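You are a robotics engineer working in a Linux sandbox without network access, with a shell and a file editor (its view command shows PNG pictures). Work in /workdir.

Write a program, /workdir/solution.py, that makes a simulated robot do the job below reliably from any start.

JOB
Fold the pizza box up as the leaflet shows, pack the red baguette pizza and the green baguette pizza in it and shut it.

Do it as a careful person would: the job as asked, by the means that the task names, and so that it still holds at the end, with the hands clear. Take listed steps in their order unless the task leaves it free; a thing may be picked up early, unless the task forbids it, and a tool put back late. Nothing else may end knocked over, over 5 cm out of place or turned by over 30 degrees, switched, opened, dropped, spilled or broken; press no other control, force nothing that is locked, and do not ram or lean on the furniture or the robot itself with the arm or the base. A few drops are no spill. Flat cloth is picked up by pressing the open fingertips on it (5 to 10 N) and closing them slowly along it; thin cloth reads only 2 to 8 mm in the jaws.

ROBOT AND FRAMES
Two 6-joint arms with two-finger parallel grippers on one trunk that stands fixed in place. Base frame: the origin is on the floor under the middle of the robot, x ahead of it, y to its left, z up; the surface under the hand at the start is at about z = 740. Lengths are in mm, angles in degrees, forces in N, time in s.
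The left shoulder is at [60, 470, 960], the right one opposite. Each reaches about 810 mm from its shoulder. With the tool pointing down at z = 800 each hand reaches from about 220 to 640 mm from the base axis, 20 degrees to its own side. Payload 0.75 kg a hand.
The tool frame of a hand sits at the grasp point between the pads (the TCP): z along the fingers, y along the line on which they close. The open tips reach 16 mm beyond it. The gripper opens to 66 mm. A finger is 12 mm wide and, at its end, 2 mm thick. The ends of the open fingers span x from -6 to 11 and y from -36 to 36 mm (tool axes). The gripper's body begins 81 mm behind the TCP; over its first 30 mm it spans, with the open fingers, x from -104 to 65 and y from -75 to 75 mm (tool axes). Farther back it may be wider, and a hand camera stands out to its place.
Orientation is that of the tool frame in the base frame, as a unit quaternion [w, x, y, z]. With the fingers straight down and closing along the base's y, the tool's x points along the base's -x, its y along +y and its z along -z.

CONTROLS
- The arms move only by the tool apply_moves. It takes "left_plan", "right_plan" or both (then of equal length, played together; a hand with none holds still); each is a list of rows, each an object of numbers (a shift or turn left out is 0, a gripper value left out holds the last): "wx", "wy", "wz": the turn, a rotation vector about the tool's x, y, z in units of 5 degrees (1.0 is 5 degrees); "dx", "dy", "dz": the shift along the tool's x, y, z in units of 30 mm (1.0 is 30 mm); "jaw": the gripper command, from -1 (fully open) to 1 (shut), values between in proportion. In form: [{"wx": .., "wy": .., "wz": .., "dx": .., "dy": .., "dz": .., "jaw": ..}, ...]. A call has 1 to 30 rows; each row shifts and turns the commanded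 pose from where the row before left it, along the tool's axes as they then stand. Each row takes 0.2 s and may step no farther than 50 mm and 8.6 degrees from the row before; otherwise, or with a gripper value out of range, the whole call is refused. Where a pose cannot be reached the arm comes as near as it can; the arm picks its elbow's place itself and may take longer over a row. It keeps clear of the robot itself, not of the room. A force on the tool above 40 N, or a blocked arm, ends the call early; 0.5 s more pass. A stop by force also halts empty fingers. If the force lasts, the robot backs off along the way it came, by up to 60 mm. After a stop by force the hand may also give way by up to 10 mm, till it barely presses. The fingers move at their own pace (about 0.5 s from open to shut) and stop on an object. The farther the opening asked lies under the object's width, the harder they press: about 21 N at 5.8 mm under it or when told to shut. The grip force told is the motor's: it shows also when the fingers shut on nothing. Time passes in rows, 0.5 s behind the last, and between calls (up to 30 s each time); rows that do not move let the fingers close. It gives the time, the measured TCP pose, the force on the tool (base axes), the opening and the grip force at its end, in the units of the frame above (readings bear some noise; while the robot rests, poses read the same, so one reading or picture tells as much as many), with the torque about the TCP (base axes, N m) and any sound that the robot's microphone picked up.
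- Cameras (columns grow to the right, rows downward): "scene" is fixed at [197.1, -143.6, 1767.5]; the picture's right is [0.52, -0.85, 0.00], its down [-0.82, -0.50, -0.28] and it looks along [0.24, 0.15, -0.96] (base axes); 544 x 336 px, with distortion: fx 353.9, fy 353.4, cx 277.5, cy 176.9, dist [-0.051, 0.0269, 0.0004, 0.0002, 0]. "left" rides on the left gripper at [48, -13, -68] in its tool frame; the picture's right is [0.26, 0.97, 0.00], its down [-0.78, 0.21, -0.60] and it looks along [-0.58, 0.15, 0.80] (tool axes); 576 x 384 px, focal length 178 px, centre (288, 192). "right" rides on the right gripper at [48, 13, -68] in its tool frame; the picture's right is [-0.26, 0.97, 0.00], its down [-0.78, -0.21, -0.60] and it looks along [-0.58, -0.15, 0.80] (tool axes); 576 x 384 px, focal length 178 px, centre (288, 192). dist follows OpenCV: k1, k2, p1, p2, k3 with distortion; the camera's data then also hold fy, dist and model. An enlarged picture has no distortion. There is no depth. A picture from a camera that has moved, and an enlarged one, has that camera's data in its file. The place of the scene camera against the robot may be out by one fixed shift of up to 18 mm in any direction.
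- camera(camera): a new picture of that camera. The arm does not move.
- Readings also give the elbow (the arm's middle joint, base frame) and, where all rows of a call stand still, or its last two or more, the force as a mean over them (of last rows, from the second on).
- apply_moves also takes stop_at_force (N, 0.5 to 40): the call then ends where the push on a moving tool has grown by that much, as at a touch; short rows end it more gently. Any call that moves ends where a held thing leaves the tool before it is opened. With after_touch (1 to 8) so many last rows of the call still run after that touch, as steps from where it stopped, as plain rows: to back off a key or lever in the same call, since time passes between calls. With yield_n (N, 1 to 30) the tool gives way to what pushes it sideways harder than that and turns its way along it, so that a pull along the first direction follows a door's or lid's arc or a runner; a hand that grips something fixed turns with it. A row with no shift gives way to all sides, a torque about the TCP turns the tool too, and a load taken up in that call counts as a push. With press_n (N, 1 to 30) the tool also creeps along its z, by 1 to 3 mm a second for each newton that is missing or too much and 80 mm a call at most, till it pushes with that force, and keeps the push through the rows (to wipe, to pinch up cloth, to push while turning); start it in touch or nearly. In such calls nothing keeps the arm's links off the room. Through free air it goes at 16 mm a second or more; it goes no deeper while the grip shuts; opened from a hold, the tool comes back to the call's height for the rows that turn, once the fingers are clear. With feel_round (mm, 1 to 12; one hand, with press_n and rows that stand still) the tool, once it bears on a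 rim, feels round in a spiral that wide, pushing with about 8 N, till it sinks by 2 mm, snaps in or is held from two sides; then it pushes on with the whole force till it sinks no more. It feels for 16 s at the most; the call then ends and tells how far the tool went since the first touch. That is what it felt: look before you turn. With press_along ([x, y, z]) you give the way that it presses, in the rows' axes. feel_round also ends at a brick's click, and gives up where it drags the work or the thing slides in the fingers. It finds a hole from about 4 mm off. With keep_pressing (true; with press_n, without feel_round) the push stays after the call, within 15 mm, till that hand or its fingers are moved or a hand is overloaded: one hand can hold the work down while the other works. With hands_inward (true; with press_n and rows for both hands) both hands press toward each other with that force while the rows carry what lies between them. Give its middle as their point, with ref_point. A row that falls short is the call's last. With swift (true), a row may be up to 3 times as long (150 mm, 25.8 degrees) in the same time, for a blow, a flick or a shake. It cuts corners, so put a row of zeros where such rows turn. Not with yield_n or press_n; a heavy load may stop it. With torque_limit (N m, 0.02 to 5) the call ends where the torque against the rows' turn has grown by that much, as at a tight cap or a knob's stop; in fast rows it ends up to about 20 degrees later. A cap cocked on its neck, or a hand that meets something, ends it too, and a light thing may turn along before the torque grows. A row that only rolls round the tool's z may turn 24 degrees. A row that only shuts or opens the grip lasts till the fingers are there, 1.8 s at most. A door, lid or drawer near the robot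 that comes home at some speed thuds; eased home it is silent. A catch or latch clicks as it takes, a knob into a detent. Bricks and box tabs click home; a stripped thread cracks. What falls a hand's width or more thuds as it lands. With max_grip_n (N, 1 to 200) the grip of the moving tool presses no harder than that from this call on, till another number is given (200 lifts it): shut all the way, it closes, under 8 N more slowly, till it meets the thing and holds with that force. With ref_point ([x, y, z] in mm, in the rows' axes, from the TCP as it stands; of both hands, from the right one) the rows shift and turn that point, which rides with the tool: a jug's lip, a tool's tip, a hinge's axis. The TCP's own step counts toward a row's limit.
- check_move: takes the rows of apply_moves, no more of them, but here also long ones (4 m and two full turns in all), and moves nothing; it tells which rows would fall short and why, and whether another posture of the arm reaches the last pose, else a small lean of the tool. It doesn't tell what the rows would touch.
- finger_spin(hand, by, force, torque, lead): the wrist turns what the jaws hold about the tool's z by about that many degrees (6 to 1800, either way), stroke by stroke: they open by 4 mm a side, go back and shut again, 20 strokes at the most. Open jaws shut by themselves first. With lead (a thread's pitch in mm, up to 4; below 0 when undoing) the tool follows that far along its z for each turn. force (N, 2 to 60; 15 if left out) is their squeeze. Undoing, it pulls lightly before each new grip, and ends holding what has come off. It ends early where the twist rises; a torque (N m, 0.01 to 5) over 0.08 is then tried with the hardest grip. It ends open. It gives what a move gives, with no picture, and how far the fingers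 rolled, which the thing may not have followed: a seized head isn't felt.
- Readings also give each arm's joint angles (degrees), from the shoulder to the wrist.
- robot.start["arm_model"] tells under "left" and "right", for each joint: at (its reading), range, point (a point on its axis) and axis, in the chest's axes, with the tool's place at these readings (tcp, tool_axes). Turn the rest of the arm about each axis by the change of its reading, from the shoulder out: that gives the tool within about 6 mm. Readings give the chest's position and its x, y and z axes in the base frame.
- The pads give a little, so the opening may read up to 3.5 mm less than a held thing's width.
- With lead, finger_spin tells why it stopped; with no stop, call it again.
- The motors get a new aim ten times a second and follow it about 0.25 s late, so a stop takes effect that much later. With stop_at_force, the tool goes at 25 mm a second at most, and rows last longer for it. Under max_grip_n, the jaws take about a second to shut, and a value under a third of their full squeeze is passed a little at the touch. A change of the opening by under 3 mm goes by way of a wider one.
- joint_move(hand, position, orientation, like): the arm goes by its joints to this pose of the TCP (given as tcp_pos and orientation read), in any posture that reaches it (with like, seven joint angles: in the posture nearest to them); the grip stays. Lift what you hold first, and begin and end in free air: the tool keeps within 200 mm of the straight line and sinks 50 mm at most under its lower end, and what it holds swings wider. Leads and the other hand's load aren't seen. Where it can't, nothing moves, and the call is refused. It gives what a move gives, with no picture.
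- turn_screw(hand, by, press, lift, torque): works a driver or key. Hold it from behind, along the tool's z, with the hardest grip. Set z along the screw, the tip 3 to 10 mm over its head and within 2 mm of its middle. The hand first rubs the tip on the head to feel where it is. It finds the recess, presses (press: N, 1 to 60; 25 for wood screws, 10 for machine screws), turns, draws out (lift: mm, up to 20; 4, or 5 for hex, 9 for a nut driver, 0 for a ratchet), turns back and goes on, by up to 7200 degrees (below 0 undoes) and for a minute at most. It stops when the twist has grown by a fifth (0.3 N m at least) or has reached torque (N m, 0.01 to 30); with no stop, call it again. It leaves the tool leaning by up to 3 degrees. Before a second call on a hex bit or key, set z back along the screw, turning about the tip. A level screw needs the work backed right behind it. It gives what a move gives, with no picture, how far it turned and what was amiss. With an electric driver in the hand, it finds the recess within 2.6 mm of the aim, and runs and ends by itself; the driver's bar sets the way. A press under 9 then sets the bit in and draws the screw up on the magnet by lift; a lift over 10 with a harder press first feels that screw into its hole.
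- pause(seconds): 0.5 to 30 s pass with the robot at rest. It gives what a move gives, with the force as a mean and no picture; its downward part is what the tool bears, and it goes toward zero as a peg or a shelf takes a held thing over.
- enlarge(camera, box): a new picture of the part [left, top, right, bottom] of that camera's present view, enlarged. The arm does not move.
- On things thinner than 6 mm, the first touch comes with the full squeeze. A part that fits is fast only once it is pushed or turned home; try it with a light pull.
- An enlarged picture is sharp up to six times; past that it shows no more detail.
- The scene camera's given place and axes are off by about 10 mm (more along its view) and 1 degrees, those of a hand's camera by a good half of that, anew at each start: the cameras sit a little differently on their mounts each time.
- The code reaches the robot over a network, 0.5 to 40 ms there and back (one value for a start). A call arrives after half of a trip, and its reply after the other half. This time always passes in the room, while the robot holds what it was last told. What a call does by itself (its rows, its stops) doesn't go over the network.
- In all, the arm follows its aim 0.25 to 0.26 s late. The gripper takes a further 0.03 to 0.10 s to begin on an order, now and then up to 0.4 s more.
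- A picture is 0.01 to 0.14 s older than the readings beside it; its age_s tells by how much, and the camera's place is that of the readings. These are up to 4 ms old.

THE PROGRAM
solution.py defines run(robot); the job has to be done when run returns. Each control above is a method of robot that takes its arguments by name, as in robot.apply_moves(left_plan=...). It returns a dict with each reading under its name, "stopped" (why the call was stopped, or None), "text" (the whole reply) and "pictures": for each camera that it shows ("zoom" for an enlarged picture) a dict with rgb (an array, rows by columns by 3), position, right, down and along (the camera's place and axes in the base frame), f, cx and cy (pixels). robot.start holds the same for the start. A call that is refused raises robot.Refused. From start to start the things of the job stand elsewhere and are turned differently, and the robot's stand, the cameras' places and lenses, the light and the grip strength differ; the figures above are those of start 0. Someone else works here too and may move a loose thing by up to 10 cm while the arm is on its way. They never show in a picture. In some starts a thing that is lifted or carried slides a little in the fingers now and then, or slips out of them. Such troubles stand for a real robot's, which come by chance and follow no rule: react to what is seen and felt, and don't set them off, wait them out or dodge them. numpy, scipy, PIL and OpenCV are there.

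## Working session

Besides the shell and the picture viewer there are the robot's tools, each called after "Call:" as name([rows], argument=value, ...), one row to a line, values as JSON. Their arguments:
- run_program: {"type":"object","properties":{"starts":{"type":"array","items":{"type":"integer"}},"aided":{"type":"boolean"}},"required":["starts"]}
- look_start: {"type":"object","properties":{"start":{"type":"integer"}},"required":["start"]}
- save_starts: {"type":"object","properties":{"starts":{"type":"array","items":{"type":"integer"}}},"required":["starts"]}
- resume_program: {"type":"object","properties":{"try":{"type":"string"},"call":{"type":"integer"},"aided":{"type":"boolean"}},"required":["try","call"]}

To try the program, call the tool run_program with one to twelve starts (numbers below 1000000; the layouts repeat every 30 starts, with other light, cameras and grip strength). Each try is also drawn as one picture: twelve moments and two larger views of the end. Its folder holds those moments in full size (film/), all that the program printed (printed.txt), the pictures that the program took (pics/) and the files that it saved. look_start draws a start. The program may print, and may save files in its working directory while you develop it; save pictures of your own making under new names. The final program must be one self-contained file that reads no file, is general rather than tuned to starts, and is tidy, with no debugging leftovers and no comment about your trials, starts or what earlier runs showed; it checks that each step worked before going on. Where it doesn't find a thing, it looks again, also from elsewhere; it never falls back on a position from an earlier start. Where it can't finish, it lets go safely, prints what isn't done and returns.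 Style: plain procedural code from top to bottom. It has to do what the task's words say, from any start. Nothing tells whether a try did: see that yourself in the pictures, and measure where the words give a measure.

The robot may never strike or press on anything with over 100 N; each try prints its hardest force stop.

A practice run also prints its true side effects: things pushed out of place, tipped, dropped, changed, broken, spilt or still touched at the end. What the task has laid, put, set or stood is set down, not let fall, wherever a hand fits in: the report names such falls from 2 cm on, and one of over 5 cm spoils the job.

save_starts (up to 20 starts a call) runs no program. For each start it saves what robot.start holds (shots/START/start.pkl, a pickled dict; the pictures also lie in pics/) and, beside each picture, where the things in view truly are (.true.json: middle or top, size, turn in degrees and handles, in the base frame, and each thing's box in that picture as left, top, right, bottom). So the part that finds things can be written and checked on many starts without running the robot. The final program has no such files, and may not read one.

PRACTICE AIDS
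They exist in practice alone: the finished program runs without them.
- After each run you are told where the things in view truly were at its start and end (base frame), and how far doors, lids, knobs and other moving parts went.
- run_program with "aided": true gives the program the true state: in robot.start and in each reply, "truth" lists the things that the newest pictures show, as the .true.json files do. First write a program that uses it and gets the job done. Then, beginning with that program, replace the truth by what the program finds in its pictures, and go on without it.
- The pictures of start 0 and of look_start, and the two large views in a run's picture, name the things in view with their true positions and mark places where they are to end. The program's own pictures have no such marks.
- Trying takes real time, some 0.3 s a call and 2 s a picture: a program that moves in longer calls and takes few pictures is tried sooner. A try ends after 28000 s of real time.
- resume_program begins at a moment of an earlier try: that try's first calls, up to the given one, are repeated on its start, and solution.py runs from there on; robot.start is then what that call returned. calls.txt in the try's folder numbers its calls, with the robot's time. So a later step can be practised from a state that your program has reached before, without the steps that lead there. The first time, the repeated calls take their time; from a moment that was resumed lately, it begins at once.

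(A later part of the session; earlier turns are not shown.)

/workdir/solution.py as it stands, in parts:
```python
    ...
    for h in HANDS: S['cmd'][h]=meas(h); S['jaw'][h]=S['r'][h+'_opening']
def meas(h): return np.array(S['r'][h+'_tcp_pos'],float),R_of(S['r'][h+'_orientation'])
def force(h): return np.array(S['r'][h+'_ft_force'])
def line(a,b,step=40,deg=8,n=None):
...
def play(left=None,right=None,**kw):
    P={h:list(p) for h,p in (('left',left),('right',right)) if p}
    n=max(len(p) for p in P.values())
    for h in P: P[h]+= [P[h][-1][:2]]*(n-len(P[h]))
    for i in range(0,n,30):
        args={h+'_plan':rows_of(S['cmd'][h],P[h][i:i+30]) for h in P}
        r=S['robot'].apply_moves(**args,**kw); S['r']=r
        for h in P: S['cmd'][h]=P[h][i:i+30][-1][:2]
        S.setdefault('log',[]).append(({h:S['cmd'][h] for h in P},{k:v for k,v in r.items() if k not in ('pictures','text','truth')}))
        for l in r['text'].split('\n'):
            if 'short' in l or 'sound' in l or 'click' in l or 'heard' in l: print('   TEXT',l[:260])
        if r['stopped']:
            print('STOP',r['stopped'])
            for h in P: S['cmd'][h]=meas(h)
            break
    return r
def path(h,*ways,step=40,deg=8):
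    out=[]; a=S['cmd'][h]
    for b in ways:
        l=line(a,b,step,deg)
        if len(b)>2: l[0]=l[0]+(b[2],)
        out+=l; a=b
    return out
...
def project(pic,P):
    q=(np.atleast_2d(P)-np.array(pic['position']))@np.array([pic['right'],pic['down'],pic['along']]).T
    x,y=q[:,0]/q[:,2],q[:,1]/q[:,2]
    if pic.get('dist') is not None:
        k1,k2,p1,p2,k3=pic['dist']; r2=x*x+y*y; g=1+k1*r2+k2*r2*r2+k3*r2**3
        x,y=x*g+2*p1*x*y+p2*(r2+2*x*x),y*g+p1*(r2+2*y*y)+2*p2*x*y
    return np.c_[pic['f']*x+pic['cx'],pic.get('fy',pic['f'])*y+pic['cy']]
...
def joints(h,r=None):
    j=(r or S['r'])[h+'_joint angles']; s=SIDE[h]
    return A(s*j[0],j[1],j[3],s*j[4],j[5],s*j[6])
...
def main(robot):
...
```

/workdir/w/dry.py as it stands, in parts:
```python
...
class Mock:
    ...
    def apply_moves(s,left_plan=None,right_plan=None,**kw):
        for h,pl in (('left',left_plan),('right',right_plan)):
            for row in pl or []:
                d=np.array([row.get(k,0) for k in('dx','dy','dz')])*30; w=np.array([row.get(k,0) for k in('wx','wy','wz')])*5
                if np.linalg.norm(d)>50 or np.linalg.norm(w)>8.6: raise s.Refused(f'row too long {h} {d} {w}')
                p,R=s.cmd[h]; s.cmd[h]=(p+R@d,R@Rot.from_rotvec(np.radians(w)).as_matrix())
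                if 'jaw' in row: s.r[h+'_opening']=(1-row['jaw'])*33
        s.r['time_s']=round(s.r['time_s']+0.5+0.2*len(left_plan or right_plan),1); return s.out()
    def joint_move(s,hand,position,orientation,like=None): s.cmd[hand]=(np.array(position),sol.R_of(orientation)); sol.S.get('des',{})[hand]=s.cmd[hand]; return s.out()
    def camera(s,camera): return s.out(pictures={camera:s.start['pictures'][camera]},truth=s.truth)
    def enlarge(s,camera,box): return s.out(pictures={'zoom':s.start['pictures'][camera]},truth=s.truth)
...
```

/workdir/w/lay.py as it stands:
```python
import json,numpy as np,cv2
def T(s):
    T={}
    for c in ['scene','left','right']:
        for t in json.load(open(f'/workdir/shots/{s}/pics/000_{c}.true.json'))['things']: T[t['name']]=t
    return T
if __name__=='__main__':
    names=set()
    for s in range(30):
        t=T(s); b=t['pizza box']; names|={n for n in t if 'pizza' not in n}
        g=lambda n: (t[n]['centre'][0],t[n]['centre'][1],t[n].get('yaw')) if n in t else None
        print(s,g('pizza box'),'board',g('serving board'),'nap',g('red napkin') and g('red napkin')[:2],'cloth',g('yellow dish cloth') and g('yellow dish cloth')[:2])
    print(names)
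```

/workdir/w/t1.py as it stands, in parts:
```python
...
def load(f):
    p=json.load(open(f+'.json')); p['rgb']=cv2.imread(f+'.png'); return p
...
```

View /workdir/w/t.png

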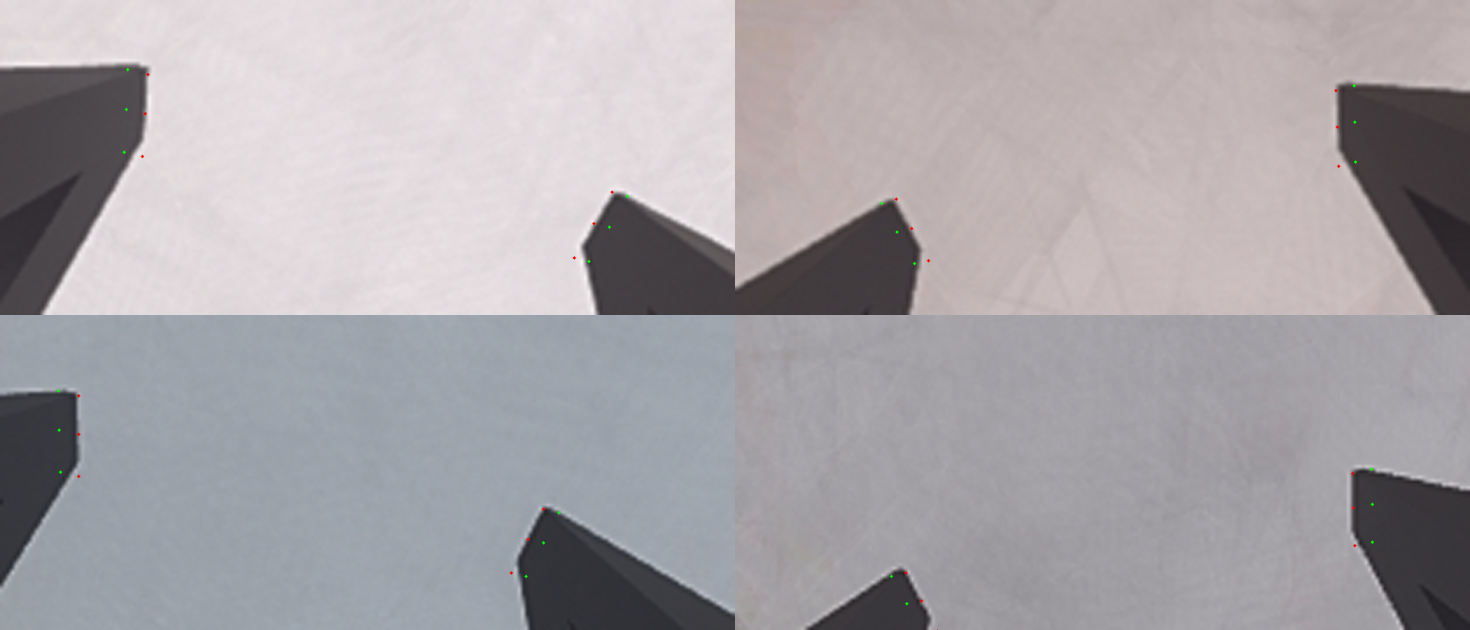

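```bash
cd /workdir
cat > w/core.py <<'EOF'
import cv2
import numpy as np
from scipy.optimize import least_squares
from scipy.spatial.transform import Rotation

HANDS = ('left', 'right')
SIGN = {'left': -1.0, 'right': 1.0}
TABLE = 740.0
CARD = 2.8
S = {}      # the robot, its last reply and what is known of the things
ARM = {}    # for each hand: calibration, wanted joint angles, last command


class Trouble(Exception):
    """A step that cannot be finished."""


# ---------------------------------------------------------------- geometry

def vec(*x):
    return np.array(x, float)


UP = vec(0, 0, 1)


def unit(v):
    return np.asarray(v, float) / np.linalg.norm(v)


def sin(deg):
    return np.sin(np.radians(deg))


def cos(deg):
    return np.cos(np.radians(deg))


def rot_x(a):
    c, s = cos(a), sin(a)
    return np.array([[1, 0, 0], [0, c, -s], [0, s, c]])


def rot_y(a):
    c, s = cos(a), sin(a)
    return np.array([[c, 0, s], [0, 1, 0], [-s, 0, c]])


def rot_z(a):
    c, s = cos(a), sin(a)
    return np.array([[c, -s, 0], [s, c, 0], [0, 0, 1]])


def turn(w):
    """The matrix of a rotation vector in degrees."""
    return cv2.Rodrigues(np.radians(np.asarray(w, float)))[0]


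def turn_of(R):
    return np.degrees(Rotation.from_matrix(R).as_rotvec())


def axes(z, y):
    """Tool axes with the fingers along z, closing as nearly along y as they can."""
    z = unit(z)
    y = unit(y - z * np.dot(y, z))
    return np.c_[np.cross(y, z), y, z]


def between(a, b, t):
    return a[0] + (b[0] - a[0]) * t, a[1] @ turn(turn_of(a[1].T @ b[1]) * t)


# ---------------------------------------------------------------- arm model

LIMITS = np.array([[-175, 175], [-104, 70], [2, 178], [-175, 175], [-105, 126], [-175, 175]], float)
DEADBAND = vec(0.25, 0.56, 0.47, 0.15, 0.12, 0.38)     # degrees lost to friction
STIFFNESS = vec(79, 246, 240, 54, 86, 17)              # N m / rad
HAND_LENGTH = 199.7


def shoulder(h):
    return vec(60, -470 * SIGN[h], 960)


def chain(root, q):
    """TCP, tool axes, elbow and wrist for six joint angles."""
    upper = rot_z(q[0]) @ rot_y(q[1])
    elbow = root + upper @ vec(60, 0, 300)
    fore = upper @ rot_y(q[2])
    wrist = elbow + fore[:, 2] * 300
    R = fore @ rot_z(q[3]) @ rot_y(q[4]) @ rot_z(q[5])
    return wrist + R[:, 2] * HAND_LENGTH, R, elbow, wrist


def solve_chain(root, pose, near):
    """Joint angles for a pose and the margin to the nearest limit (negative: out of reach)."""
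    d = pose[0] - pose[1][:, 2] * HAND_LENGTH - root
    r, far, upper = np.hypot(d[0], d[1]), np.linalg.norm(d), np.hypot(60, 300)
    bend = np.arccos(np.clip((far ** 2 - upper ** 2 - 300 ** 2) / (600 * upper), -1, 1))
    crank = np.arctan2(60, 300)
    lift = np.arctan2(r, d[2]) - np.arctan2(300 * np.sin(bend), upper + 300 * np.cos(bend)) - crank
    arm = np.degrees([np.arctan2(d[1], d[0]), lift, bend + crank])
    M = (rot_z(arm[0]) @ rot_y(arm[1] + arm[2])).T @ pose[1]
    options = [np.r_[arm, np.degrees([np.arctan2(s * M[1, 2], s * M[0, 2]), s * np.arccos(np.clip(M[2, 2], -1, 1)),
                                      np.arctan2(s * M[2, 1], -s * M[2, 0])])] for s in (1, -1)]
    room = lambda q: np.minimum(q - LIMITS[:, 0], LIMITS[:, 1] - q)
    q = min(options, key=lambda q: np.abs(q - near).sum() + 20 * np.maximum(8 - room(q)[3:], 0).sum())
    return q, min(room(q).min(), upper + 300 - far)


def pose_of(h, q):
    return chain(ARM[h]['root'], q)[:2]


def joints_for(h, pose, near=None):
    return solve_chain(ARM[h]['root'], pose, ARM[h]['q'] if near is None else near)


def read_pose(h):
    w, x, y, z = S['reply'][h + '_orientation']
    return vec(*S['reply'][h + '_tcp_pos']), Rotation.from_quat([x, y, z, w]).as_matrix()


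def read_joints(h):
    j, s = S['reply'][h + '_joint angles'], SIGN[h]
    return vec(s * j[0], j[1], j[3], s * j[4], j[5], s * j[6])


def motor_joints(h):
    """The motors' angles, refined by the pose reading where the wrist allows it."""
    coarse = read_joints(h)
    fine = solve_chain(shoulder(h), read_pose(h), coarse)[0]
    return fine if np.abs(fine - coarse).max() < 1 else coarse


def true_pose(h):
    return pose_of(h, motor_joints(h) + ARM[h]['offset'])


def tip_now(h):
    p, R = true_pose(h)
    return p + R @ ARM[h]['tip']


def force(h):
    return vec(*S['reply'][h + '_ft_force'])


def give(h, q, push):
    """How far the joints give way (degrees) to the arm's weight and to a push of the tip."""
    root = ARM[h]['root']
    p, R, elbow, wrist = chain(root, q)
    fore = rot_z(q[0]) @ rot_y(q[1] + q[2])
    across = rot_z(q[0])[:, 1]
    spin = np.array([UP, across, across, fore[:, 2], fore @ rot_z(q[3])[:, 1], R[:, 2]])
    origin = np.array([root, root, elbow, wrist, wrist, wrist])
    moment = lambda point, f: (np.cross(point - origin, f) * spin).sum(1)
    sag = moment(wrist + R[:, 2] * 90, -UP) * vec(0, 0.95 / 400, 0.55 / 300, 0.65 / 90, 0.35 / 90, 0)
    return sag - np.degrees(moment(p + R @ ARM[h]['tip'], push) / 1000 / STIFFNESS)


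# ---------------------------------------------------------------- motion
# A way is a list of (joint angles, opening in mm or None, push of the tip in N or None).

def command(h, q, push):
    """The pose to command so that the soft arm really gets to q and pushes as asked."""
    a = ARM[h]
    a['lead'] = np.clip(a['lead'] + 4 * (q - a['q']), -DEADBAND, DEADBAND)
    a['q'] = q
    if push is not None:
        a['push'] = np.asarray(push, float)
    return chain(shoulder(h), q - a['offset'] + a['lead'] + a['bias'] - give(h, q, a['push']))[:2]


def rows_for(h, way):
    rows = []
    for q, opening, push in way:
        a, b = ARM[h]['sent'], command(h, q, push)
        ARM[h]['sent'] = b
        shift, w = a[1].T @ (b[0] - a[0]) / 30, turn_of(a[1].T @ b[1]) / 5
        row = dict(zip(('dx', 'dy', 'dz', 'wx', 'wy', 'wz'), map(float, np.r_[shift, w])))
        if opening is not None:
            row['jaw'] = float(np.clip(1 - opening / 33, -1, 1))
        rows.append(row)
    return rows


def go(left=None, right=None, **options):
    """Plays the ways together. False if the robot stopped on the way."""
    ways = {h: list(w) for h, w in (('left', left), ('right', right)) if w}
    count = max(map(len, ways.values()))
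    for way in ways.values():
        way += [(way[-1][0], None, None)] * (count - len(way))
    for i in range(0, count, 30):
        plans = {h + '_plan': rows_for(h, way[i:i + 30]) for h, way in ways.items()}
        S['reply'] = S['robot'].apply_moves(**plans, **options)
        hear()
        if S['reply']['stopped']:
            for h in HANDS:
                ARM[h].update(sent=read_pose(h), q=motor_joints(h) + ARM[h]['offset'], push=np.zeros(3))
            return False
    return True


def hear():
    pass


def swing(h, q1, opening=None):
    """A way that is straight in joint space."""
    q0, n = ARM[h]['q'], 1
    while True:
        qs = [q0 + (q1 - q0) * k / n for k in range(n + 1)]
        poses = [pose_of(h, q) for q in qs]
        if np.abs(q1 - q0).max() / n < 9 and all(
                np.linalg.norm(a[0] - b[0]) < 32 and np.linalg.norm(turn_of(a[1].T @ b[1])) < 6
                for a, b in zip(poses, poses[1:])):
            return [(q, opening, None) for q in qs[1:]]
        n += 1


def line(h, *poses, step=30, rows=1, opening=None, push=None):
    """A way on straight lines through the poses, over which the push changes evenly."""
    q, way = ARM[h]['q'], []
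    a = pose_of(h, q)
    for b in poses:
        size = max(np.linalg.norm(b[0] - a[0]) / step, np.linalg.norm(turn_of(a[1].T @ b[1])) / 6)
        n = max(rows, int(np.ceil(size)))
        for k in range(1, n + 1):
            q, margin = joints_for(h, between(a, b, k / n), q)
            if margin < 0:
                raise Trouble(f'the {h} hand cannot reach {np.round(b[0])}')
            way.append(q)
        a = b
    old = ARM[h]['push']
    new = old if push is None else np.asarray(push, float)
    return [(q, opening, old + (new - old) * (k + 1) / len(way)) for k, q in enumerate(way)]


def wanted(h):
    return pose_of(h, ARM[h]['q'])


def move(h, *poses, **how):
    return go(**{h: line(h, *poses, **how)})


def shift(h, by, **how):
    p, R = wanted(h)
    return move(h, (p + by, R), **how)


def at_tip(h, point, R):
    return point - R @ ARM[h]['tip'], R


def trim(h):
    """Learns what is left of the tracking error, in free air."""
    a = ARM[h]
    a['bias'] = np.clip(a['bias'] + a['q'] - a['offset'] - motor_joints(h), -1.5, 1.5)


def anchor(h):
    """Makes the robot's commanded pose known, by a joint move to where the hand is."""
    pose, q, s = read_pose(h), motor_joints(h), SIGN[h]
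    x, y, z, w = Rotation.from_matrix(pose[1]).as_quat()
    S['reply'] = S['robot'].joint_move(hand=h, position=pose[0].tolist(), orientation=[float(v) for v in (w, x, y, z)],
                                       like=[float(v) for v in (s * q[0], q[1], 0, q[2], s * q[3], q[4], s * q[5])])
    ARM[h].update(sent=pose, q=q + ARM[h]['offset'], lead=np.zeros(6), push=np.zeros(3))


def begin(robot):
    S.update(robot=robot, reply=robot.start)
    for h in HANDS:
        ARM[h] = dict(root=shoulder(h), offset=np.zeros(6), bias=np.zeros(6), tip=vec(1, 0, 16))
    for h in HANDS:
        anchor(h)


def park_joints(h):
    return joints_for(h, (vec(330, -430 * SIGN[h], 1000), axes(-UP, vec(0, 1, 0))), np.zeros(6))[0]


# ---------------------------------------------------------------- the blank
# Box frame: u across the blank, v along it toward the lid, z up from the table.

HALF_OUTLINE = [
    (0, -207), (34, -207), (34, -209.8), (68, -209.8), (68, -207), (86, -207), (89, -156.6), (89, -150),
    (92.3, -150), (92.3, -96), (95.2, -96), (95.2, -153), (133, -153), (143, -133), (143, -93.3), (144.7, -93.3),
    (144.7, 93.3), (143, 93.3), (143, 133), (133, 153), (95.2, 153), (95.2, 96), (92, 96), (92, 149.7),
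    (87.2, 149.7), (87.2, 156), (98, 159), (106, 165), (114, 174), (123, 188), (132.8, 206), (132.8, 309.5),
    (87.2, 327), (87.2, 333), (83, 333.5), (71, 378.5), (0, 378.5)]
SLOT = [(32, -92.3), (32, -87.5), (69, -87.5), (69, -92.3), (32, -92.3)]


def blank_edges():
    """Points on the flat blank's edges, their outward normals, and whether they border a narrow cut."""
    points, normals, narrow = [], [], []
    for polygon in (HALF_OUTLINE, SLOT):
        for a, b in zip(np.array(polygon, float), np.array(polygon[1:], float)):
            length = np.linalg.norm(b - a)
            t = (b - a) / length
            for s in np.arange(4, length - 3, 6):
                for side in (1, -1):
                    points.append((side * (a + t * s)[0], (a + t * s)[1], CARD))
                    normals.append((side * t[1], -t[0], 0))
                    narrow.append(polygon is SLOT or (a[0] == b[0] and 91 < a[0] < 96))
    return np.array(points), np.array(normals), np.array(narrow)


def box_point(u, v, z):
    return S['box'][0] + S['box'][1] @ vec(u, v, z)


def box_dir(u, v, z):
    return S['box'][1] @ vec(u, v, z)


def in_box(point):
    return (point - S['box'][0]) @ S['box'][1]


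def box_pose(x):
    return vec(x[0], x[1], TABLE), rot_z(x[2])


def box_numbers():
    return vec(*S['box'][0][:2], np.degrees(np.arctan2(S['box'][1][1, 0], S['box'][1][0, 0])))


# ---------------------------------------------------------------- pictures

def picture(camera):
    """A new picture, with the place of its camera as well as it is known."""
    reply = S['robot'].camera(camera=camera)
    seen(reply)
    pic = dict(reply['pictures'][camera])
    pic['smooth'] = cv2.GaussianBlur(pic['rgb'].astype(np.float32), (0, 0), 0.7)
    u, _, vt = np.linalg.svd(np.array([pic['right'], pic['down'], pic['along']], float).T)
    pic['eye'] = vec(*pic['position']), u @ vt
    if camera in HANDS:
        pic['hand'], pic['joints'] = camera, motor_joints(camera)
        p, R = read_pose(camera)
        mount = ARM[camera].setdefault('mount', (R.T @ (pic['eye'][0] - p), R.T @ pic['eye'][1]))
        pic['eye'] = ride(true_pose(camera), mount)
    return pic


def seen(reply):
    pass


def ride(a, b):
    """The pose b, given in the frame a."""
    return a[0] + a[1] @ b[0], a[1] @ b[1]


def inverse(a):
    return -a[1].T @ a[0], a[1].T


def nudged(a, x):
    return a[0] + x[:3], turn(x[3:6]) @ a[1]


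def project(pic, eye, points):
    """Pixels of the points and their depths."""
    q = (points - eye[0]) @ eye[1]
    depth = np.maximum(q[:, 2], 1e-3)
    x, y = q[:, 0] / depth, q[:, 1] / depth
    if pic.get('dist') is not None:
        k1, k2, p1, p2, k3 = pic['dist']
        r2 = np.minimum(x * x + y * y, 1.5)
        g = 1 + k1 * r2 + k2 * r2 ** 2 + k3 * r2 ** 3
        x, y = x * g + 2 * p1 * x * y + p2 * (r2 + 2 * x * x), y * g + p1 * (r2 + 2 * y * y) + 2 * p2 * x * y
    return np.c_[pic['f'] * x + pic['cx'] - 0.5, pic.get('fy', pic['f']) * y + pic['cy'] - 0.5], q[:, 2]


MAP_X, MAP_Y, MAP_STEP = 100.0, -700.0, 4.0


def from_above(pic, z=TABLE):
    """The picture laid out on a level plane: rows along x, columns along y. Black where nothing is seen."""
    x, y = np.meshgrid(np.arange(MAP_X, 860, MAP_STEP), np.arange(MAP_Y, 860, MAP_STEP), indexing='ij')
    uv, depth = project(pic, pic['eye'], np.c_[x.ravel(), y.ravel(), np.full(x.size, z)])
    uv[depth < 20] = -99
    uv = np.clip(uv, -99, 9999).reshape(*x.shape, 2).astype(np.float32)
    return cv2.remap(pic['smooth'], uv[..., 0], uv[..., 1], cv2.INTER_LINEAR)


def spot_blank(pic):
    """Rough x, y and turn of the flat blank, and how well it matches (1 at best)."""
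    top = from_above(pic)
    bright = top.max(2) > 70
    paleness = top[..., 2] / np.maximum(top[..., 0], 1)
    card = np.where(bright, np.clip((paleness - 0.83) / 0.08, -1, 1), 0).astype(np.float32)
    card = np.pad(card, 100)
    outline = np.array(HALF_OUTLINE + [(-u, v) for u, v in HALF_OUTLINE[::-1]])
    best = (-1, None)
    for yaw in range(-60, 61, 3):
        inside = np.zeros((221, 221), np.uint8)
        cv2.fillPoly(inside, [np.int32(np.round(outline @ rot_z(yaw)[:2, :2].T / MAP_STEP + 110))[:, ::-1]], 1)
        disc = cv2.getStructuringElement(cv2.MORPH_ELLIPSE, (13, 13))
        rim = inside - cv2.erode(inside, disc)
        template = (0.3 * inside + rim - (cv2.dilate(inside, disc) - inside)).astype(np.float32)
        match = cv2.matchTemplate(card, template, cv2.TM_CCORR) / np.abs(template).sum()
        i, j = np.unravel_index(match.argmax(), match.shape)
        if match[i, j] > best[0]:
            best = match[i, j], vec(MAP_X + (i + 10) * MAP_STEP, MAP_Y + (j + 10) * MAP_STEP, yaw)
    return best[1], best[0]


def find_edges(pic, eye, points, normals, radius):
    """Looks across each model edge for the step from card to something darker."""
    uv, depth = project(pic, eye, points)
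    along = project(pic, eye, points + np.cross(normals, UP))[0] - uv
    across = np.c_[along[:, 1], -along[:, 0]]
    across /= np.linalg.norm(across, axis=1)[:, None] + 1e-9
    scale = (across * (project(pic, eye, points + normals)[0] - uv)).sum(1)
    across *= np.sign(scale)[:, None]
    s = np.arange(-radius - 2, radius + 2.01, 0.5)
    grid = np.clip(uv[:, None] + s[None, :, None] * across[:, None], -99, 9999).astype(np.float32)
    colour = cv2.remap(pic['smooth'], grid[..., 0], grid[..., 1], cv2.INTER_LINEAR, borderMode=cv2.BORDER_REPLICATE)
    fall, inner, s = colour[:, 3:-5, 2] - colour[:, 5:-3, 2], colour[:, :-8], s[4:-4]
    score = fall * (inner[..., 2] > 80) * (inner[..., 2] > 0.85 * inner[..., 0]) * (1 - 0.4 * np.abs(s) / radius)
    k, i = np.arange(len(uv)), score.argmax(1).clip(1, len(s) - 2)
    a, b, c = fall[k, i - 1], fall[k, i], fall[k, i + 1]
    off = s[i] + np.clip(0.25 * (a - c) / np.minimum(a - 2 * b + c, -1e-6), -0.5, 0.5)
    height, width = pic['smooth'].shape[:2]
    found = (depth > 25) & (uv > 3).all(1) & (uv < (width - 4, height - 4)).all(1)
    found &= (score[k, i] > 7) & (np.abs(off) < radius - 0.6)
    return found, uv + across * off[:, None], across, np.abs(scale)


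def misfit(pic, eye, match):
    points, pixels, across = match
    return ((project(pic, eye, points)[0] - pixels) * across).sum(1)


def match_blank(pic, box):
    """Fits the camera's pose to the flat blank. Gives that pose in the box frame and the edges that agree."""
    points, normals, narrow = blank_edges()
    start, x = ride(inverse(box), pic['eye']), np.zeros(6)
    for radius in (24, 16, 10, 6, 4, 2.5, 2.5):
        found, pixels, across, scale = find_edges(pic, nudged(start, x), points, normals, radius)
        found &= ~narrow | ((radius < 5) & (scale > 1))
        match = points[found], pixels[found], across[found]
        x = least_squares(lambda x: np.r_[misfit(pic, nudged(start, x), match) * 8 / radius, x[:3] / 20, x[3:] / 5],
                          x, loss='cauchy').x
    good = np.abs(misfit(pic, nudged(start, x), match)) < 1
    return nudged(start, x), tuple(m[good] for m in match)


# ---------------------------------------------------------------- calibration

def body_corners(pose):
    return np.array([(x, y, -81) for x in (-104, 65) for y in (-75, 75)]) @ pose[1].T + pose[0]


def viewpoints(h, pic, count):
    """Postures, as unlike each other as can be, from which the hand's camera sees much of the blank's edge."""
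    rng = np.random.default_rng(0)
    edge = blank_edges()[0][::4] @ S['box'][1].T + S['box'][0]
    options = []
    for _ in range(6000):
        z = rot_z(rng.uniform(0, 360)) @ rot_y(rng.uniform(0, 50)) @ -UP
        pose = (vec(rng.uniform(260, 500), S['box'][0][1] + rng.uniform(-220, 220), rng.uniform(830, 950)),
                axes(z, rot_z(rng.uniform(0, 360))[:, 0]))
        corners, eye = body_corners(pose), ride(pose, ARM[h]['mount'])
        if corners[:, 2].min() < 850 or corners[:, 0].max() > 570 or corners[:, 0].min() < 200 or eye[1][2, 2] > -0.65:
            continue
        q, margin = joints_for(h, pose, np.zeros(6))
        uv, depth = project(pic, eye, edge)
        free = (depth > 50) & (np.abs(uv[:, 0] - 288) < 280) & (uv[:, 1] > 5)
        free &= (uv[:, 1] < 130) | ((np.abs(uv[:, 0] - 288) < 60) & (uv[:, 1] < 380))
        if margin > 10 and abs(q[3]) < 80 and q[4] > 20 and abs(q[5]) < 150 and free.mean() > 0.3:
            options.append(q)
    weight = vec(2, 1, 1, 1.5, 1.5, 0.6)
    chosen = options[:1]
    while len(chosen) < min(count, len(options)):
        chosen.append(max(options, key=lambda q: min(np.linalg.norm((q - c) * weight) for c in chosen)))
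    return sorted(chosen, key=lambda q: q[5] * SIGN[h])


def adjust(pictures):
    """Joint offsets, shoulder places, camera mounts and the blank's pose that explain all the pictures."""
    first = box_numbers()
    spread = np.r_[30, 30, 10, np.tile([1.5] * 3 + [2.5] * 3 + [3] * 3 + [6] * 3 + [0.6] * 3, 2)]

    def parts(x, h):
        y = x[3 + 15 * HANDS.index(h):][:15]
        return y[:6], shoulder(h) + y[6:9], nudged(ARM[h]['mount'], y[9:])

    def errors(x, pic):
        offset, root, mount = parts(x, pic['hand'])
        eye = ride(chain(root, pic['joints'] + offset), mount)
        return misfit(pic, ride(inverse(box_pose(first + x[:3])), eye), pic['match'])

    x = np.zeros(len(spread))
    for softness in (4, 0.7):
        x = least_squares(lambda x: np.concatenate([errors(x, p) / softness for p in pictures] + [3 * x / spread]),
                          x, loss='soft_l1', x_scale=spread, max_nfev=15).x
    return {h: parts(x, h) for h in HANDS}, first + x[:3], [np.median(np.abs(errors(x, p))) for p in pictures]


def calibrate():
    go(left=swing('left', park_joints('left'), 66), right=swing('right', park_joints('right'), 66))
    rough, _ = spot_blank(picture('scene'))
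    S['box'] = box_pose(rough)
    pictures = []
    for h in HANDS:
        for q in viewpoints(h, picture(h), 9):
            go(**{h: swing(h, q) + [(q, None, None)]})
            pic = picture(h)
            tries = [match_blank(pic, box) for box in (S['box'], box_pose(spot_blank(pic)[0]))]
            pic['match'] = max(tries, key=lambda t: len(t[1][0]))[1]
            if len(pic['match'][0]) > 70:
                pictures.append(pic)
        go(**{h: swing(h, park_joints(h))})
    arms, box, errors = adjust(pictures)
    print('calibration', [len(p['match'][0]) for p in pictures], np.round(errors, 2), rough, box)
    S['box'] = box_pose(box)
    for h in HANDS:
        ARM[h]['offset'], ARM[h]['root'], ARM[h]['mount'] = arms[h]
        ARM[h]['q'] = ARM[h]['q'] + ARM[h]['offset']
EOF
cat > w/dev.py <<'EOF'


# ================================================================ DEV ONLY
import pickle, os
np.set_printoptions(precision=1,suppress=True,linewidth=200)
SHORT={'left side':'L','right side':'R','left front ear':'LF','right front ear':'RF','left back ear':'LB','right back ear':'RB','front wall':'F','wall top':'T','inner wall':'I','back wall':'B','lid':'lid','left lid wing':'LW','right lid wing':'RW','lid flap':'flap'}
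def seen(reply):
    if 'truth' in reply:
        t=reply['truth']; S.setdefault('T',{}).update({x['name']:x for x in (t['things'] if isinstance(t,dict) else t)}); S['fresh']={x['name'] for x in (t['things'] if isinstance(t,dict) else t)}
_hear=hear
def hear():
    _hear(); r=S['reply']
    S.setdefault('log',[]).append(({h:(ARM[h]['q'],ARM[h]['push'],ARM[h]['tip'],ARM[h]['sent']) for h in HANDS},{k:v for k,v in r.items() if k not in ('pictures','truth')},S.get('box')))
    for l in r['text'].split('\n'):
        if 'short' in l or 'sound' in l or 'click' in l or 'heard' in l: print('   TEXT',l[:200])
    if r['stopped']: print('   STOP',r['time_s'],r['stopped'][:90])
def ang(n): return S['T']['pizza box '+{v:k for k,v in SHORT.items()}[n]]['now']
def fb(h): return (force(h)@S['box'][1]).round(1).tolist()
def tb(h): return in_box(tip_now(h))
def tr(tag='',at=None,size=170):
    sc=S['robot'].start['pictures'].get('scene') or S.get('sc') or S['robot'].camera(camera='scene')['pictures']['scene']; S['sc']=sc
    eye=(vec(*sc['position']),np.array([sc['right'],sc['down'],sc['along']]).T); at=box_point(0,30,20) if at is None else at
    c,d=project(sc,eye,at[None]); c=c[0]; w=size*sc['f']/d[0]*1.6
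    seen(S['robot'].enlarge(camera='scene',box=[int(x) for x in (max(0,c[0]-w),max(0,c[1]-w*.62),min(544,c[0]+w),min(336,c[1]+w*.62))]))
    if 'T' not in S: return print(' ',tag)
    T=S['T']; b=T.get('pizza box',{})
    print(' ',tag,[int(x) for x in b.get('centre',[])],b.get('yaw'),f"t{b.get('tilt')}" if b.get('tilt') else '',' '.join(f"{SHORT[n[10:]]}={t['now']:.0f}{'' if n in S['fresh'] else '?'}" for n,t in T.items() if n[10:] in SHORT and abs(t['now'])>0.5))
def setup(robot):
    """calibrate, or take the cached calibration of this start"""
    begin(robot); seen(robot.start); key=tuple(robot.start['left_tcp_pos'])
    if key in CACHE:
        x=np.array(CACHE[key]); S['box']=box_pose(x[:3])
        for i,h in enumerate(HANDS):
            y=x[3+15*i:][:15]; ARM[h].update(offset=y[:6],root=y[6:9],mount=(y[9:12],turn(y[12:15])),q=ARM[h]['q']+y[:6])
        go(left=swing('left',park_joints('left'),66),right=swing('right',park_joints('right'),66))
    else:
        calibrate()
        x=np.concatenate([box_numbers()]+[np.r_[ARM[h]['offset'],ARM[h]['root'],ARM[h]['mount'][0],turn_of(ARM[h]['mount'][1])] for h in HANDS])
        open('cache.txt','w').write(f'{key}:{np.round(x,3).tolist()},\n')
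def run(robot):
    try: main(robot)
    except Exception as e:
        import traceback; print(traceback.format_exc()[-700:])
    finally: pickle.dump(S.get('log'),open('log.pkl','wb'))
EOF
cat > w/mk2.sh <<'EOF'
#!/bin/bash
cd /workdir; cat runs/*/cache.txt w/cache.txt 2>/dev/null | sort -u > /tmp/c.txt; cp /tmp/c.txt w/cache.txt
(cat w/core.py; cat w/steps.py 2>/dev/null; cat w/dev.py; echo "CACHE={"; cat w/cache.txt; echo "}"; cat "$@") > solution.py; python3 -m py_compile solution.py
EOF
chmod +x w/mk2.sh
cat > w/t5.py <<'EOF'
import sys,pickle,json,time; sys.path.insert(0,'/workdir/w'); from core import *
from lay import T
np.set_printoptions(precision=1,suppress=True)
def pic_of(p):
    p=dict(p); p['smooth']=cv2.GaussianBlur(p['rgb'].astype(np.float32),(0,0),.7); p['eye']=vec(*p['position']),np.array([p['right'],p['down'],p['along']]).T; return p
if __name__=='__main__':
  for s in range(30):
    p=pic_of(pickle.load(open(f'shots/{s}/start.pkl','rb'))['pictures']['scene']); b=T(s)['pizza box']; t=time.time(); x,m=spot_blank(p)
    print(s,x-[b['centre'][0],b['centre'][1],b['yaw']],'%.2f'%m,end='; ')
  print(time.time()-t)
  for s in (22,7):
    D,_,box=pickle.load(open(f'runs/023_start{s}/cal.pkl','rb'))
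    for h,p,q,m in D[::3]:
        x,m=spot_blank(pic_of(p)); print(h[0],(x[:2]-box[0][:2]).round(),'%.2f'%m,end='; ')
EOF
python3 w/t5.py
```

```text
0 [11.  6.  0.] 0.65; 1 [-9. -8.  0.] 0.79; 2 [-22. -18.   1.] 0.69; 3 [-5. -3.  1.] 0.55; 4 [  6. -18.  -2.] 0.57; 5 [12. 33. -1.] 0.44; 6 [ 0.  6. -1.] 0.79; 7 [-6.  1.  0.] 0.89; 8 [-13.  21.   1.] 0.60; 9 [38. -4.  0.] 0.59; 10 [ 9. 10.  0.] 0.63; 11 [-5. 30.  0.] 0.71; 12 [15. 36. -1.] 0.52; 13 [37. -6.  0.] 0.73; 14 [ 8.  2. -2.] 0.55; 15 [22. 33.  0.] 0.65; 16 [  4. -20.   0.] 0.73; 17 [ 0. -9.  0.] 0.72; 18 [-3. -6.  1.] 0.57; 19 [15.  2. -1.] 0.74; 20 [  6. -21.  -1.] 0.86; 21 [43. -1.  0.] 0.76; 22 [-10. -24.  -2.] 0.62; 23 [  0. -15.   2.] 0.53; 24 [-1.  3.  0.] 0.74; 25 [  7. -11.  -1.] 0.70; 26 [  0. -18.   0.] 0.55; 27 [4. 8. 0.] 0.78; 28 [ 13. -11.   2.] 0.76; 29 [6. 8. 1.] 0.91; 0.20128822326660156
s [-10. -24.] 0.71; l [-6.  8.] 0.41; l [ 2. 32.] 0.38; l [-98.  72.] 0.47; l [6. 4.] 0.45; l [10. -4.] 0.42; l [ 6. -4.] 0.54; l [2. 8.] 0.51; l [-42. 144.] 0.42; r [ 2. 16.] 0.53; r [10. 12.] 0.53; r [22.  8.] 0.43; r [-2. 12.] 0.61; r [6. 8.] 0.59; r [2. 8.] 0.54; r [6. 0.] 0.57; r [6. 8.] 0.44; s [-6.  5.] 0.84; l [ 78. -79.] 0.41; l [ 98. -59.] 0.44; l [-46. 309.] 0.42; l [10. -7.] 0.45; l [ 70. -63.] 0.43; l [ 10. -23.] 0.42; l [ 50. -43.] 0.36; l [-58. 169.] 0.34; r [14.  1.] 0.50; r [14. -3.] 0.63; r [26. -7.] 0.50; r [  6. 113.] 0.51; r [10. 77.] 0.56; r [-10.  13.] 0.56; r [-14.  13.] 0.45; r [-6.  9.] 0.65; 
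```

```bash
cd /workdir; python3 - <<'EOF'
s=open('w/core.py').read()
old=s[s.index("            tries = [match_blank(pic, box) for box in"):s.index("        go(**{h: swing(h, park_joints(h))})")]
new='''            guesses = [box_numbers() + (dx, dy, 0) for dx, dy in ((0, 0), (30, 0), (-30, 0), (0, 30), (0, -30))]
            eye, pic['match'] = max((match_blank(pic, box_pose(g)) for g in guesses), key=lambda t: len(t[1][0]))
            if len(pic['match'][0]) > 70:
                pictures.append(pic)
'''
s=s.replace(old,new)
open('w/core.py','w').write(s)
EOF
cat > w/e11.py <<'EOF'
def land(h,F=4,far=30,step=2):
    for i in range(int(far/step)):
        shift(h,-UP*step)
        if force(h)[2]>F: break
def main(robot):
    setup(robot); tr()
    h='left'; out=[]
    go(left=swing(h,joints_for(h,(box_point(-20,60,120),axes(-UP,box_dir(1,0,0))),np.zeros(6))[0]))
    for a,b in [(a,0) for a in (4,8,14,22,32,45,55)]+[(14,b) for b in (-40,-25,-12,-6,-3,3,6,12,25,40)]:
        R=S['box'][1]@rot_x(b)@rot_y(-a)@axes(-UP,vec(1,0,0)); ARM[h]['tip']=vec(1,-33,16)
        P=lambda z: at_tip(h,box_point(-20,60,z),R)
        go(left=swing(h,joints_for(h,P(30))[0])); move(h,P(10)); trim(h); land(h); z=tb(h)[2]; f=force(h)[2]
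        shift(h,-UP*3); p,Q=true_pose(h); n=Q.T@-UP; print(a,b,'z %.2f F %.0f; z %.2f F %.0f'%(z-2.8,f,tb(h)[2]-2.8,force(h)[2]),np.round(n,3).tolist())
        shift(h,UP*30)
EOF
w/mk2.sh w/e11.py
cat > w/dry.py <<'EOF'
# kinematic dry run of solution.py: python3 w/dry.py START...
import sys,pickle,json,numpy as np,importlib.util,io,contextlib,os
from scipy.spatial.transform import Rotation as Rot
sp=importlib.util.spec_from_file_location('sol','/workdir/solution.py'); sol=importlib.util.module_from_spec(sp); sp.loader.exec_module(sol)
class Mock:
    class Refused(Exception): pass
    def __init__(s,n):
        s.start=pickle.load(open(f'/workdir/shots/{n}/start.pkl','rb')); T={}
        for c in ['scene','left','right']:
            for t in json.load(open(f'/workdir/shots/{n}/pics/000_{c}.true.json'))['things']: T[t['name']]=t
        s.truth=list(T.values()); s.start['truth']=s.truth; s.r=dict(s.start); s.calls=0; s.T=T
        key=tuple(s.start['left_tcp_pos']); b=T['pizza box']
        sol.CACHE[key]=[b['centre'][0],b['centre'][1],b['yaw']]+[0]*6+[60,470,960,48,-13,-68]+list(sol.turn_of(np.array([[.2574,.9663,0],[-.7751,.2071,-.5969],[-.577,.153,.8023]]).T))+[0]*6+[60,-470,960,48,13,-68]+list(sol.turn_of(np.array([[-.2548,.967,0],[-.776,-.2038,-.5969],[-.577,-.1528,.8023]]).T))
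    def out(s,**kw):
        r=dict(s.r); r.update(stopped=None,text='',pictures={}); r.update(kw); s.calls+=1
        for h in sol.HANDS:
            a=sol.ARM.get(h,{})
            if 'q' not in a: continue
            p,R=sol.chain(sol.shoulder(h),a['q'])[:2]; pen=max(0,740-(p+R@a['tip'])[2]); q=sol.solve_chain(sol.shoulder(h),(p+[0,0,pen],R),a['q'])[0]
            x,y,z,w=Rot.from_matrix(R).as_quat(); sg=sol.SIGN[h]
            r[h+'_tcp_pos']=list(p+[0,0,pen]); r[h+'_orientation']=[w,x,y,z]; r[h+'_ft_force']=list(np.array([0,0,pen*2])-a['push']); r[h+'_joint angles']=[sg*q[0],q[1],0,q[2],sg*q[3],q[4],sg*q[5]]
        s.r=r; return r
    def apply_moves(s,left_plan=None,right_plan=None,**kw):
        for h,pl in (('left',left_plan),('right',right_plan)):
            for row in pl or []:
                d=np.array([row.get(k,0) for k in('dx','dy','dz')])*30; w=np.array([row.get(k,0) for k in('wx','wy','wz')])*5
                if np.linalg.norm(d)>50 or np.linalg.norm(w)>8.6: raise s.Refused(f'row too long {h} {d} {w}')
                if 'jaw' in row: s.r[h+'_opening']=(1-row['jaw'])*33
        s.r['time_s']=round(s.r['time_s']+0.5+0.2*len(left_plan or right_plan),1); return s.out()
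    def joint_move(s,hand,position,orientation,like=None): return s.out()
    def camera(s,camera): return s.out(pictures={camera:s.start['pictures'][camera]},truth=s.truth)
    def enlarge(s,camera,box): return s.out(pictures={'zoom':s.start['pictures'][camera]},truth=s.truth)
    def pause(s,seconds): return s.out()
os.chdir('/tmp'); sol.DRY=True
for n in sys.argv[1:]:
    sol.S.clear(); sol.ARM.clear(); m=Mock(int(n)); b=io.StringIO()
    with contextlib.redirect_stdout(b): sol.run(m)
    o=b.getvalue(); bad=[l for l in o.split('\n') if 'Trouble' in l or 'Error' in l or 'Exception' in l or 'Refused' in l or 'COLL' in l]
    print(n,'calls',m.calls,'t',m.r['time_s'],*(bad[-3:] or ['ok']),sep=' | ')
    if (bad and len(sys.argv)==2) or os.environ.get('V'): print(o[-int(os.environ.get('V',700)):])
EOF
python3 w/dry.py 12
```

```text
12 | calls | 189 | t | 147.0 | ok
```

Call:
run_program(starts=[12], aided=true)

```text
start 12: the program ran to its end; ended at 92 s after 47 calls; force stops 0; side effects: none; picture: runs/024_start12/film.png
truly, at the start (base frame, mm): pizza box middle [377.0, 116.0, 741.0], turned -8.0 degrees; red baguette pizza middle [392.0, -172.0, 761.0], turned 84.0 degrees; pizza box inside top [377.0, 118.0, 743.0], turned -8.0 degrees; green baguette pizza middle [381.0, -239.0, 761.0], turned 79.0 degrees; serving board middle [387.0, -205.0, 746.0], turned 81.0 degrees; pizza box inner wall middle [351.0, -65.0, 741.0], turned to -0.0 degrees (shut 90.0, open 0.0); red napkin middle [386.0, -452.0, 757.0], its own corners [[403.0, -522.0, 741.0], [484.0, -427.0, 764.0], [423.0, -329.0, 741.0], [307.0, -462.0, 741.0]], 34% lying open; pizza box wall top middle [355.0, -36.0, 741.0], turned to -0.0 degrees (shut 90.0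, open 0.0); pizza box left side middle [260.0, 133.0, 741.0], turned to -0.0 degrees (shut 90.0, open 0.0); pizza box left front ear middle [243.0, 11.0, 741.0], turned to -0.0 degrees (shut 90.0, open 0.0); pizza box right front ear middle [477.0, -22.0, 741.0], turned to -0.0 degrees (shut 90.0, open 0.0); pizza box front wall middle [360.0, -6.0, 741.0], turned to -0.0 degrees (shut 90.0, open 0.0); pizza box left back ear middle [278.0, 254.0, 741.0], turned to 0.0 degrees (shut 90.0, open 0.0); pizza box back wall middle [395.0, 238.0, 741.0], turned to -0.0 degrees (shut 90.0, open 0.0); yellow dish cloth middle [614.0, -453.0, 754.0], its own corners [[714.0, -454.0, 751.0], [663.0, -415.0, 741.0], [511.0, -427.0, 741.0], [633.0, -567.0, 742.0]], 37% lying open; pizza box right side middle [494.0, 99.0, 741.0], turned to 0.0 degrees (shut 90.0, open 0.0)
truly, at the end (base frame, mm): pizza box middle [377.0, 116.0, 741.0], turned -8.0 degrees; red baguette pizza middle [392.0, -172.0, 761.0], turned 84.0 degrees; pizza box inside top [377.0, 118.0, 743.0], turned -8.0 degrees; green baguette pizza middle [381.0, -239.0, 761.0], turned 79.0 degrees; red napkin middle [386.0, -452.0, 757.0], its own corners [[403.0, -522.0, 741.0], [484.0, -427.0, 764.0], [423.0, -329.0, 741.0], [307.0, -462.0, 741.0]], 34% lying open; pizza box left lid wing middle [305.0, 373.0, 741.0], turned to 0.0 degrees (shut 90.0, open 0.0); pizza box lid flap middle [427.0, 467.0, 741.0], turned to 0.0 degrees (shut 90.0, open 0.0); pizza box lid middle [411.0, 355.0, 741.0], turned to 0.0 degrees (shut 90.0, open 0.0); pizza box left back ear middle [278.0, 254.0, 741.0], turned to 0.0 degrees (shut 90.0, open 0.0); brown pot lid middle [441.0, 602.0, 747.0], turned 90.0 degrees; pizza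 box back wall middle [395.0, 238.0, 741.0], turned to -0.0 degrees (shut 90.0, open 0.0); pizza box right lid wing middle [519.0, 343.0, 741.0], turned to 0.0 degrees (shut 90.0, open 0.0); serving board middle [387.0, -205.0, 746.0], turned 81.0 degrees; blue pot lid middle [536.0, 602.0, 747.0], turned 90.0 degrees; brown pot lid middle [441.0, 690.0, 747.0], turned 90.0 degrees; yellow dish cloth middle [614.0, -453.0, 754.0], its own corners [[714.0, -454.0, 751.0], [663.0, -415.0, 741.0], [511.0, -427.0, 741.0], [633.0, -567.0, 742.0]], 37% lying open
truly, parts that move: pizza box inner wall turns from 90 (shut) to 0 (open) degrees: -0 at the start, -0 to -0 on the way, -0 at the end; pizza box wall top turns from 90 (shut) to 0 (open) degrees: -0 at the start, -0 to -0 on the way, -0 at the end; pizza box left side turns from 90 (shut) to 0 (open) degrees: -0 at the start, -0 to -0 on the way, -0 at the end; pizza box left front ear turns from 90 (shut) to 0 (open) degrees: -0 at the start, -0 to -0 on the way, -0 at the end; pizza box right front ear turns from 90 (shut) to 0 (open) degrees: -0 at the start, -0 to -0 on the way, -0 at the end; pizza box front wall turns from 90 (shut) to 0 (open) degrees: -0 at the start, -0 to -0 on the way, -0 at the end; pizza box left back ear turns from 90 (shut) to 0 (open) degrees: 0 at the start, 0 to 0 on the way, 0 at the end; pizza box back wall turns from 90 (shut) to 0 (open) degrees: -0 at the start, -0 to -0 on the way, -0 at the end
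calibration [143, 169, 157, 76, 163, 102, 204, 170, 216, 146, 190, 93, 206, 162, 209, 91, 139, 98] [0.3 0.2 0.2 0.1 0.3 0.2 0.2 0.4 0.2 0.2 0.2 0.2 0.2 0.3 0.1 0.1 0.3 0.2] [392. 152.  -9.] [378.6 114.4  -8.9]
    ~~~~~~~~^^^^^^^^^^^^^^^^^^^^^^^^^^^^^^^^^^^^^^^^^^^^^^^^^^^^^^^^^^^^^^^^^^^^^^^^^^^^^^^^^^^^^^^^^^^^^^^^^^^^^^^^^^^^^^^^^^^^^^^^^^^^^^^^^
  File "solution.py", line 553, in <genexpr>
    print(' ',tag,[int(x) for x in b.get('centre',[])],b.get('yaw'),f"t{b.get('tilt')}" if b.get('tilt') else '',' '.join(f"{SHORT[n[10:]]}={t['now']:.0f}{'' if n in S['fresh'] else '?'}" for n,t in T.items() if n[10:] in SHORT and abs(t['now'])>0.5))
                                                                                                                                                                                                                                            ~^^^^^^^
KeyError: 'now'
```

```bash
cd /workdir; sed -i "s/if n\[10:\] in SHORT and abs/if n.startswith('pizza box ') and n[10:] in SHORT and abs/" w/dev.py; w/mk2.sh w/e11.py; python3 w/dry.py 12
```

```text
12 | calls | 189 | t | 147.0 | ok
```

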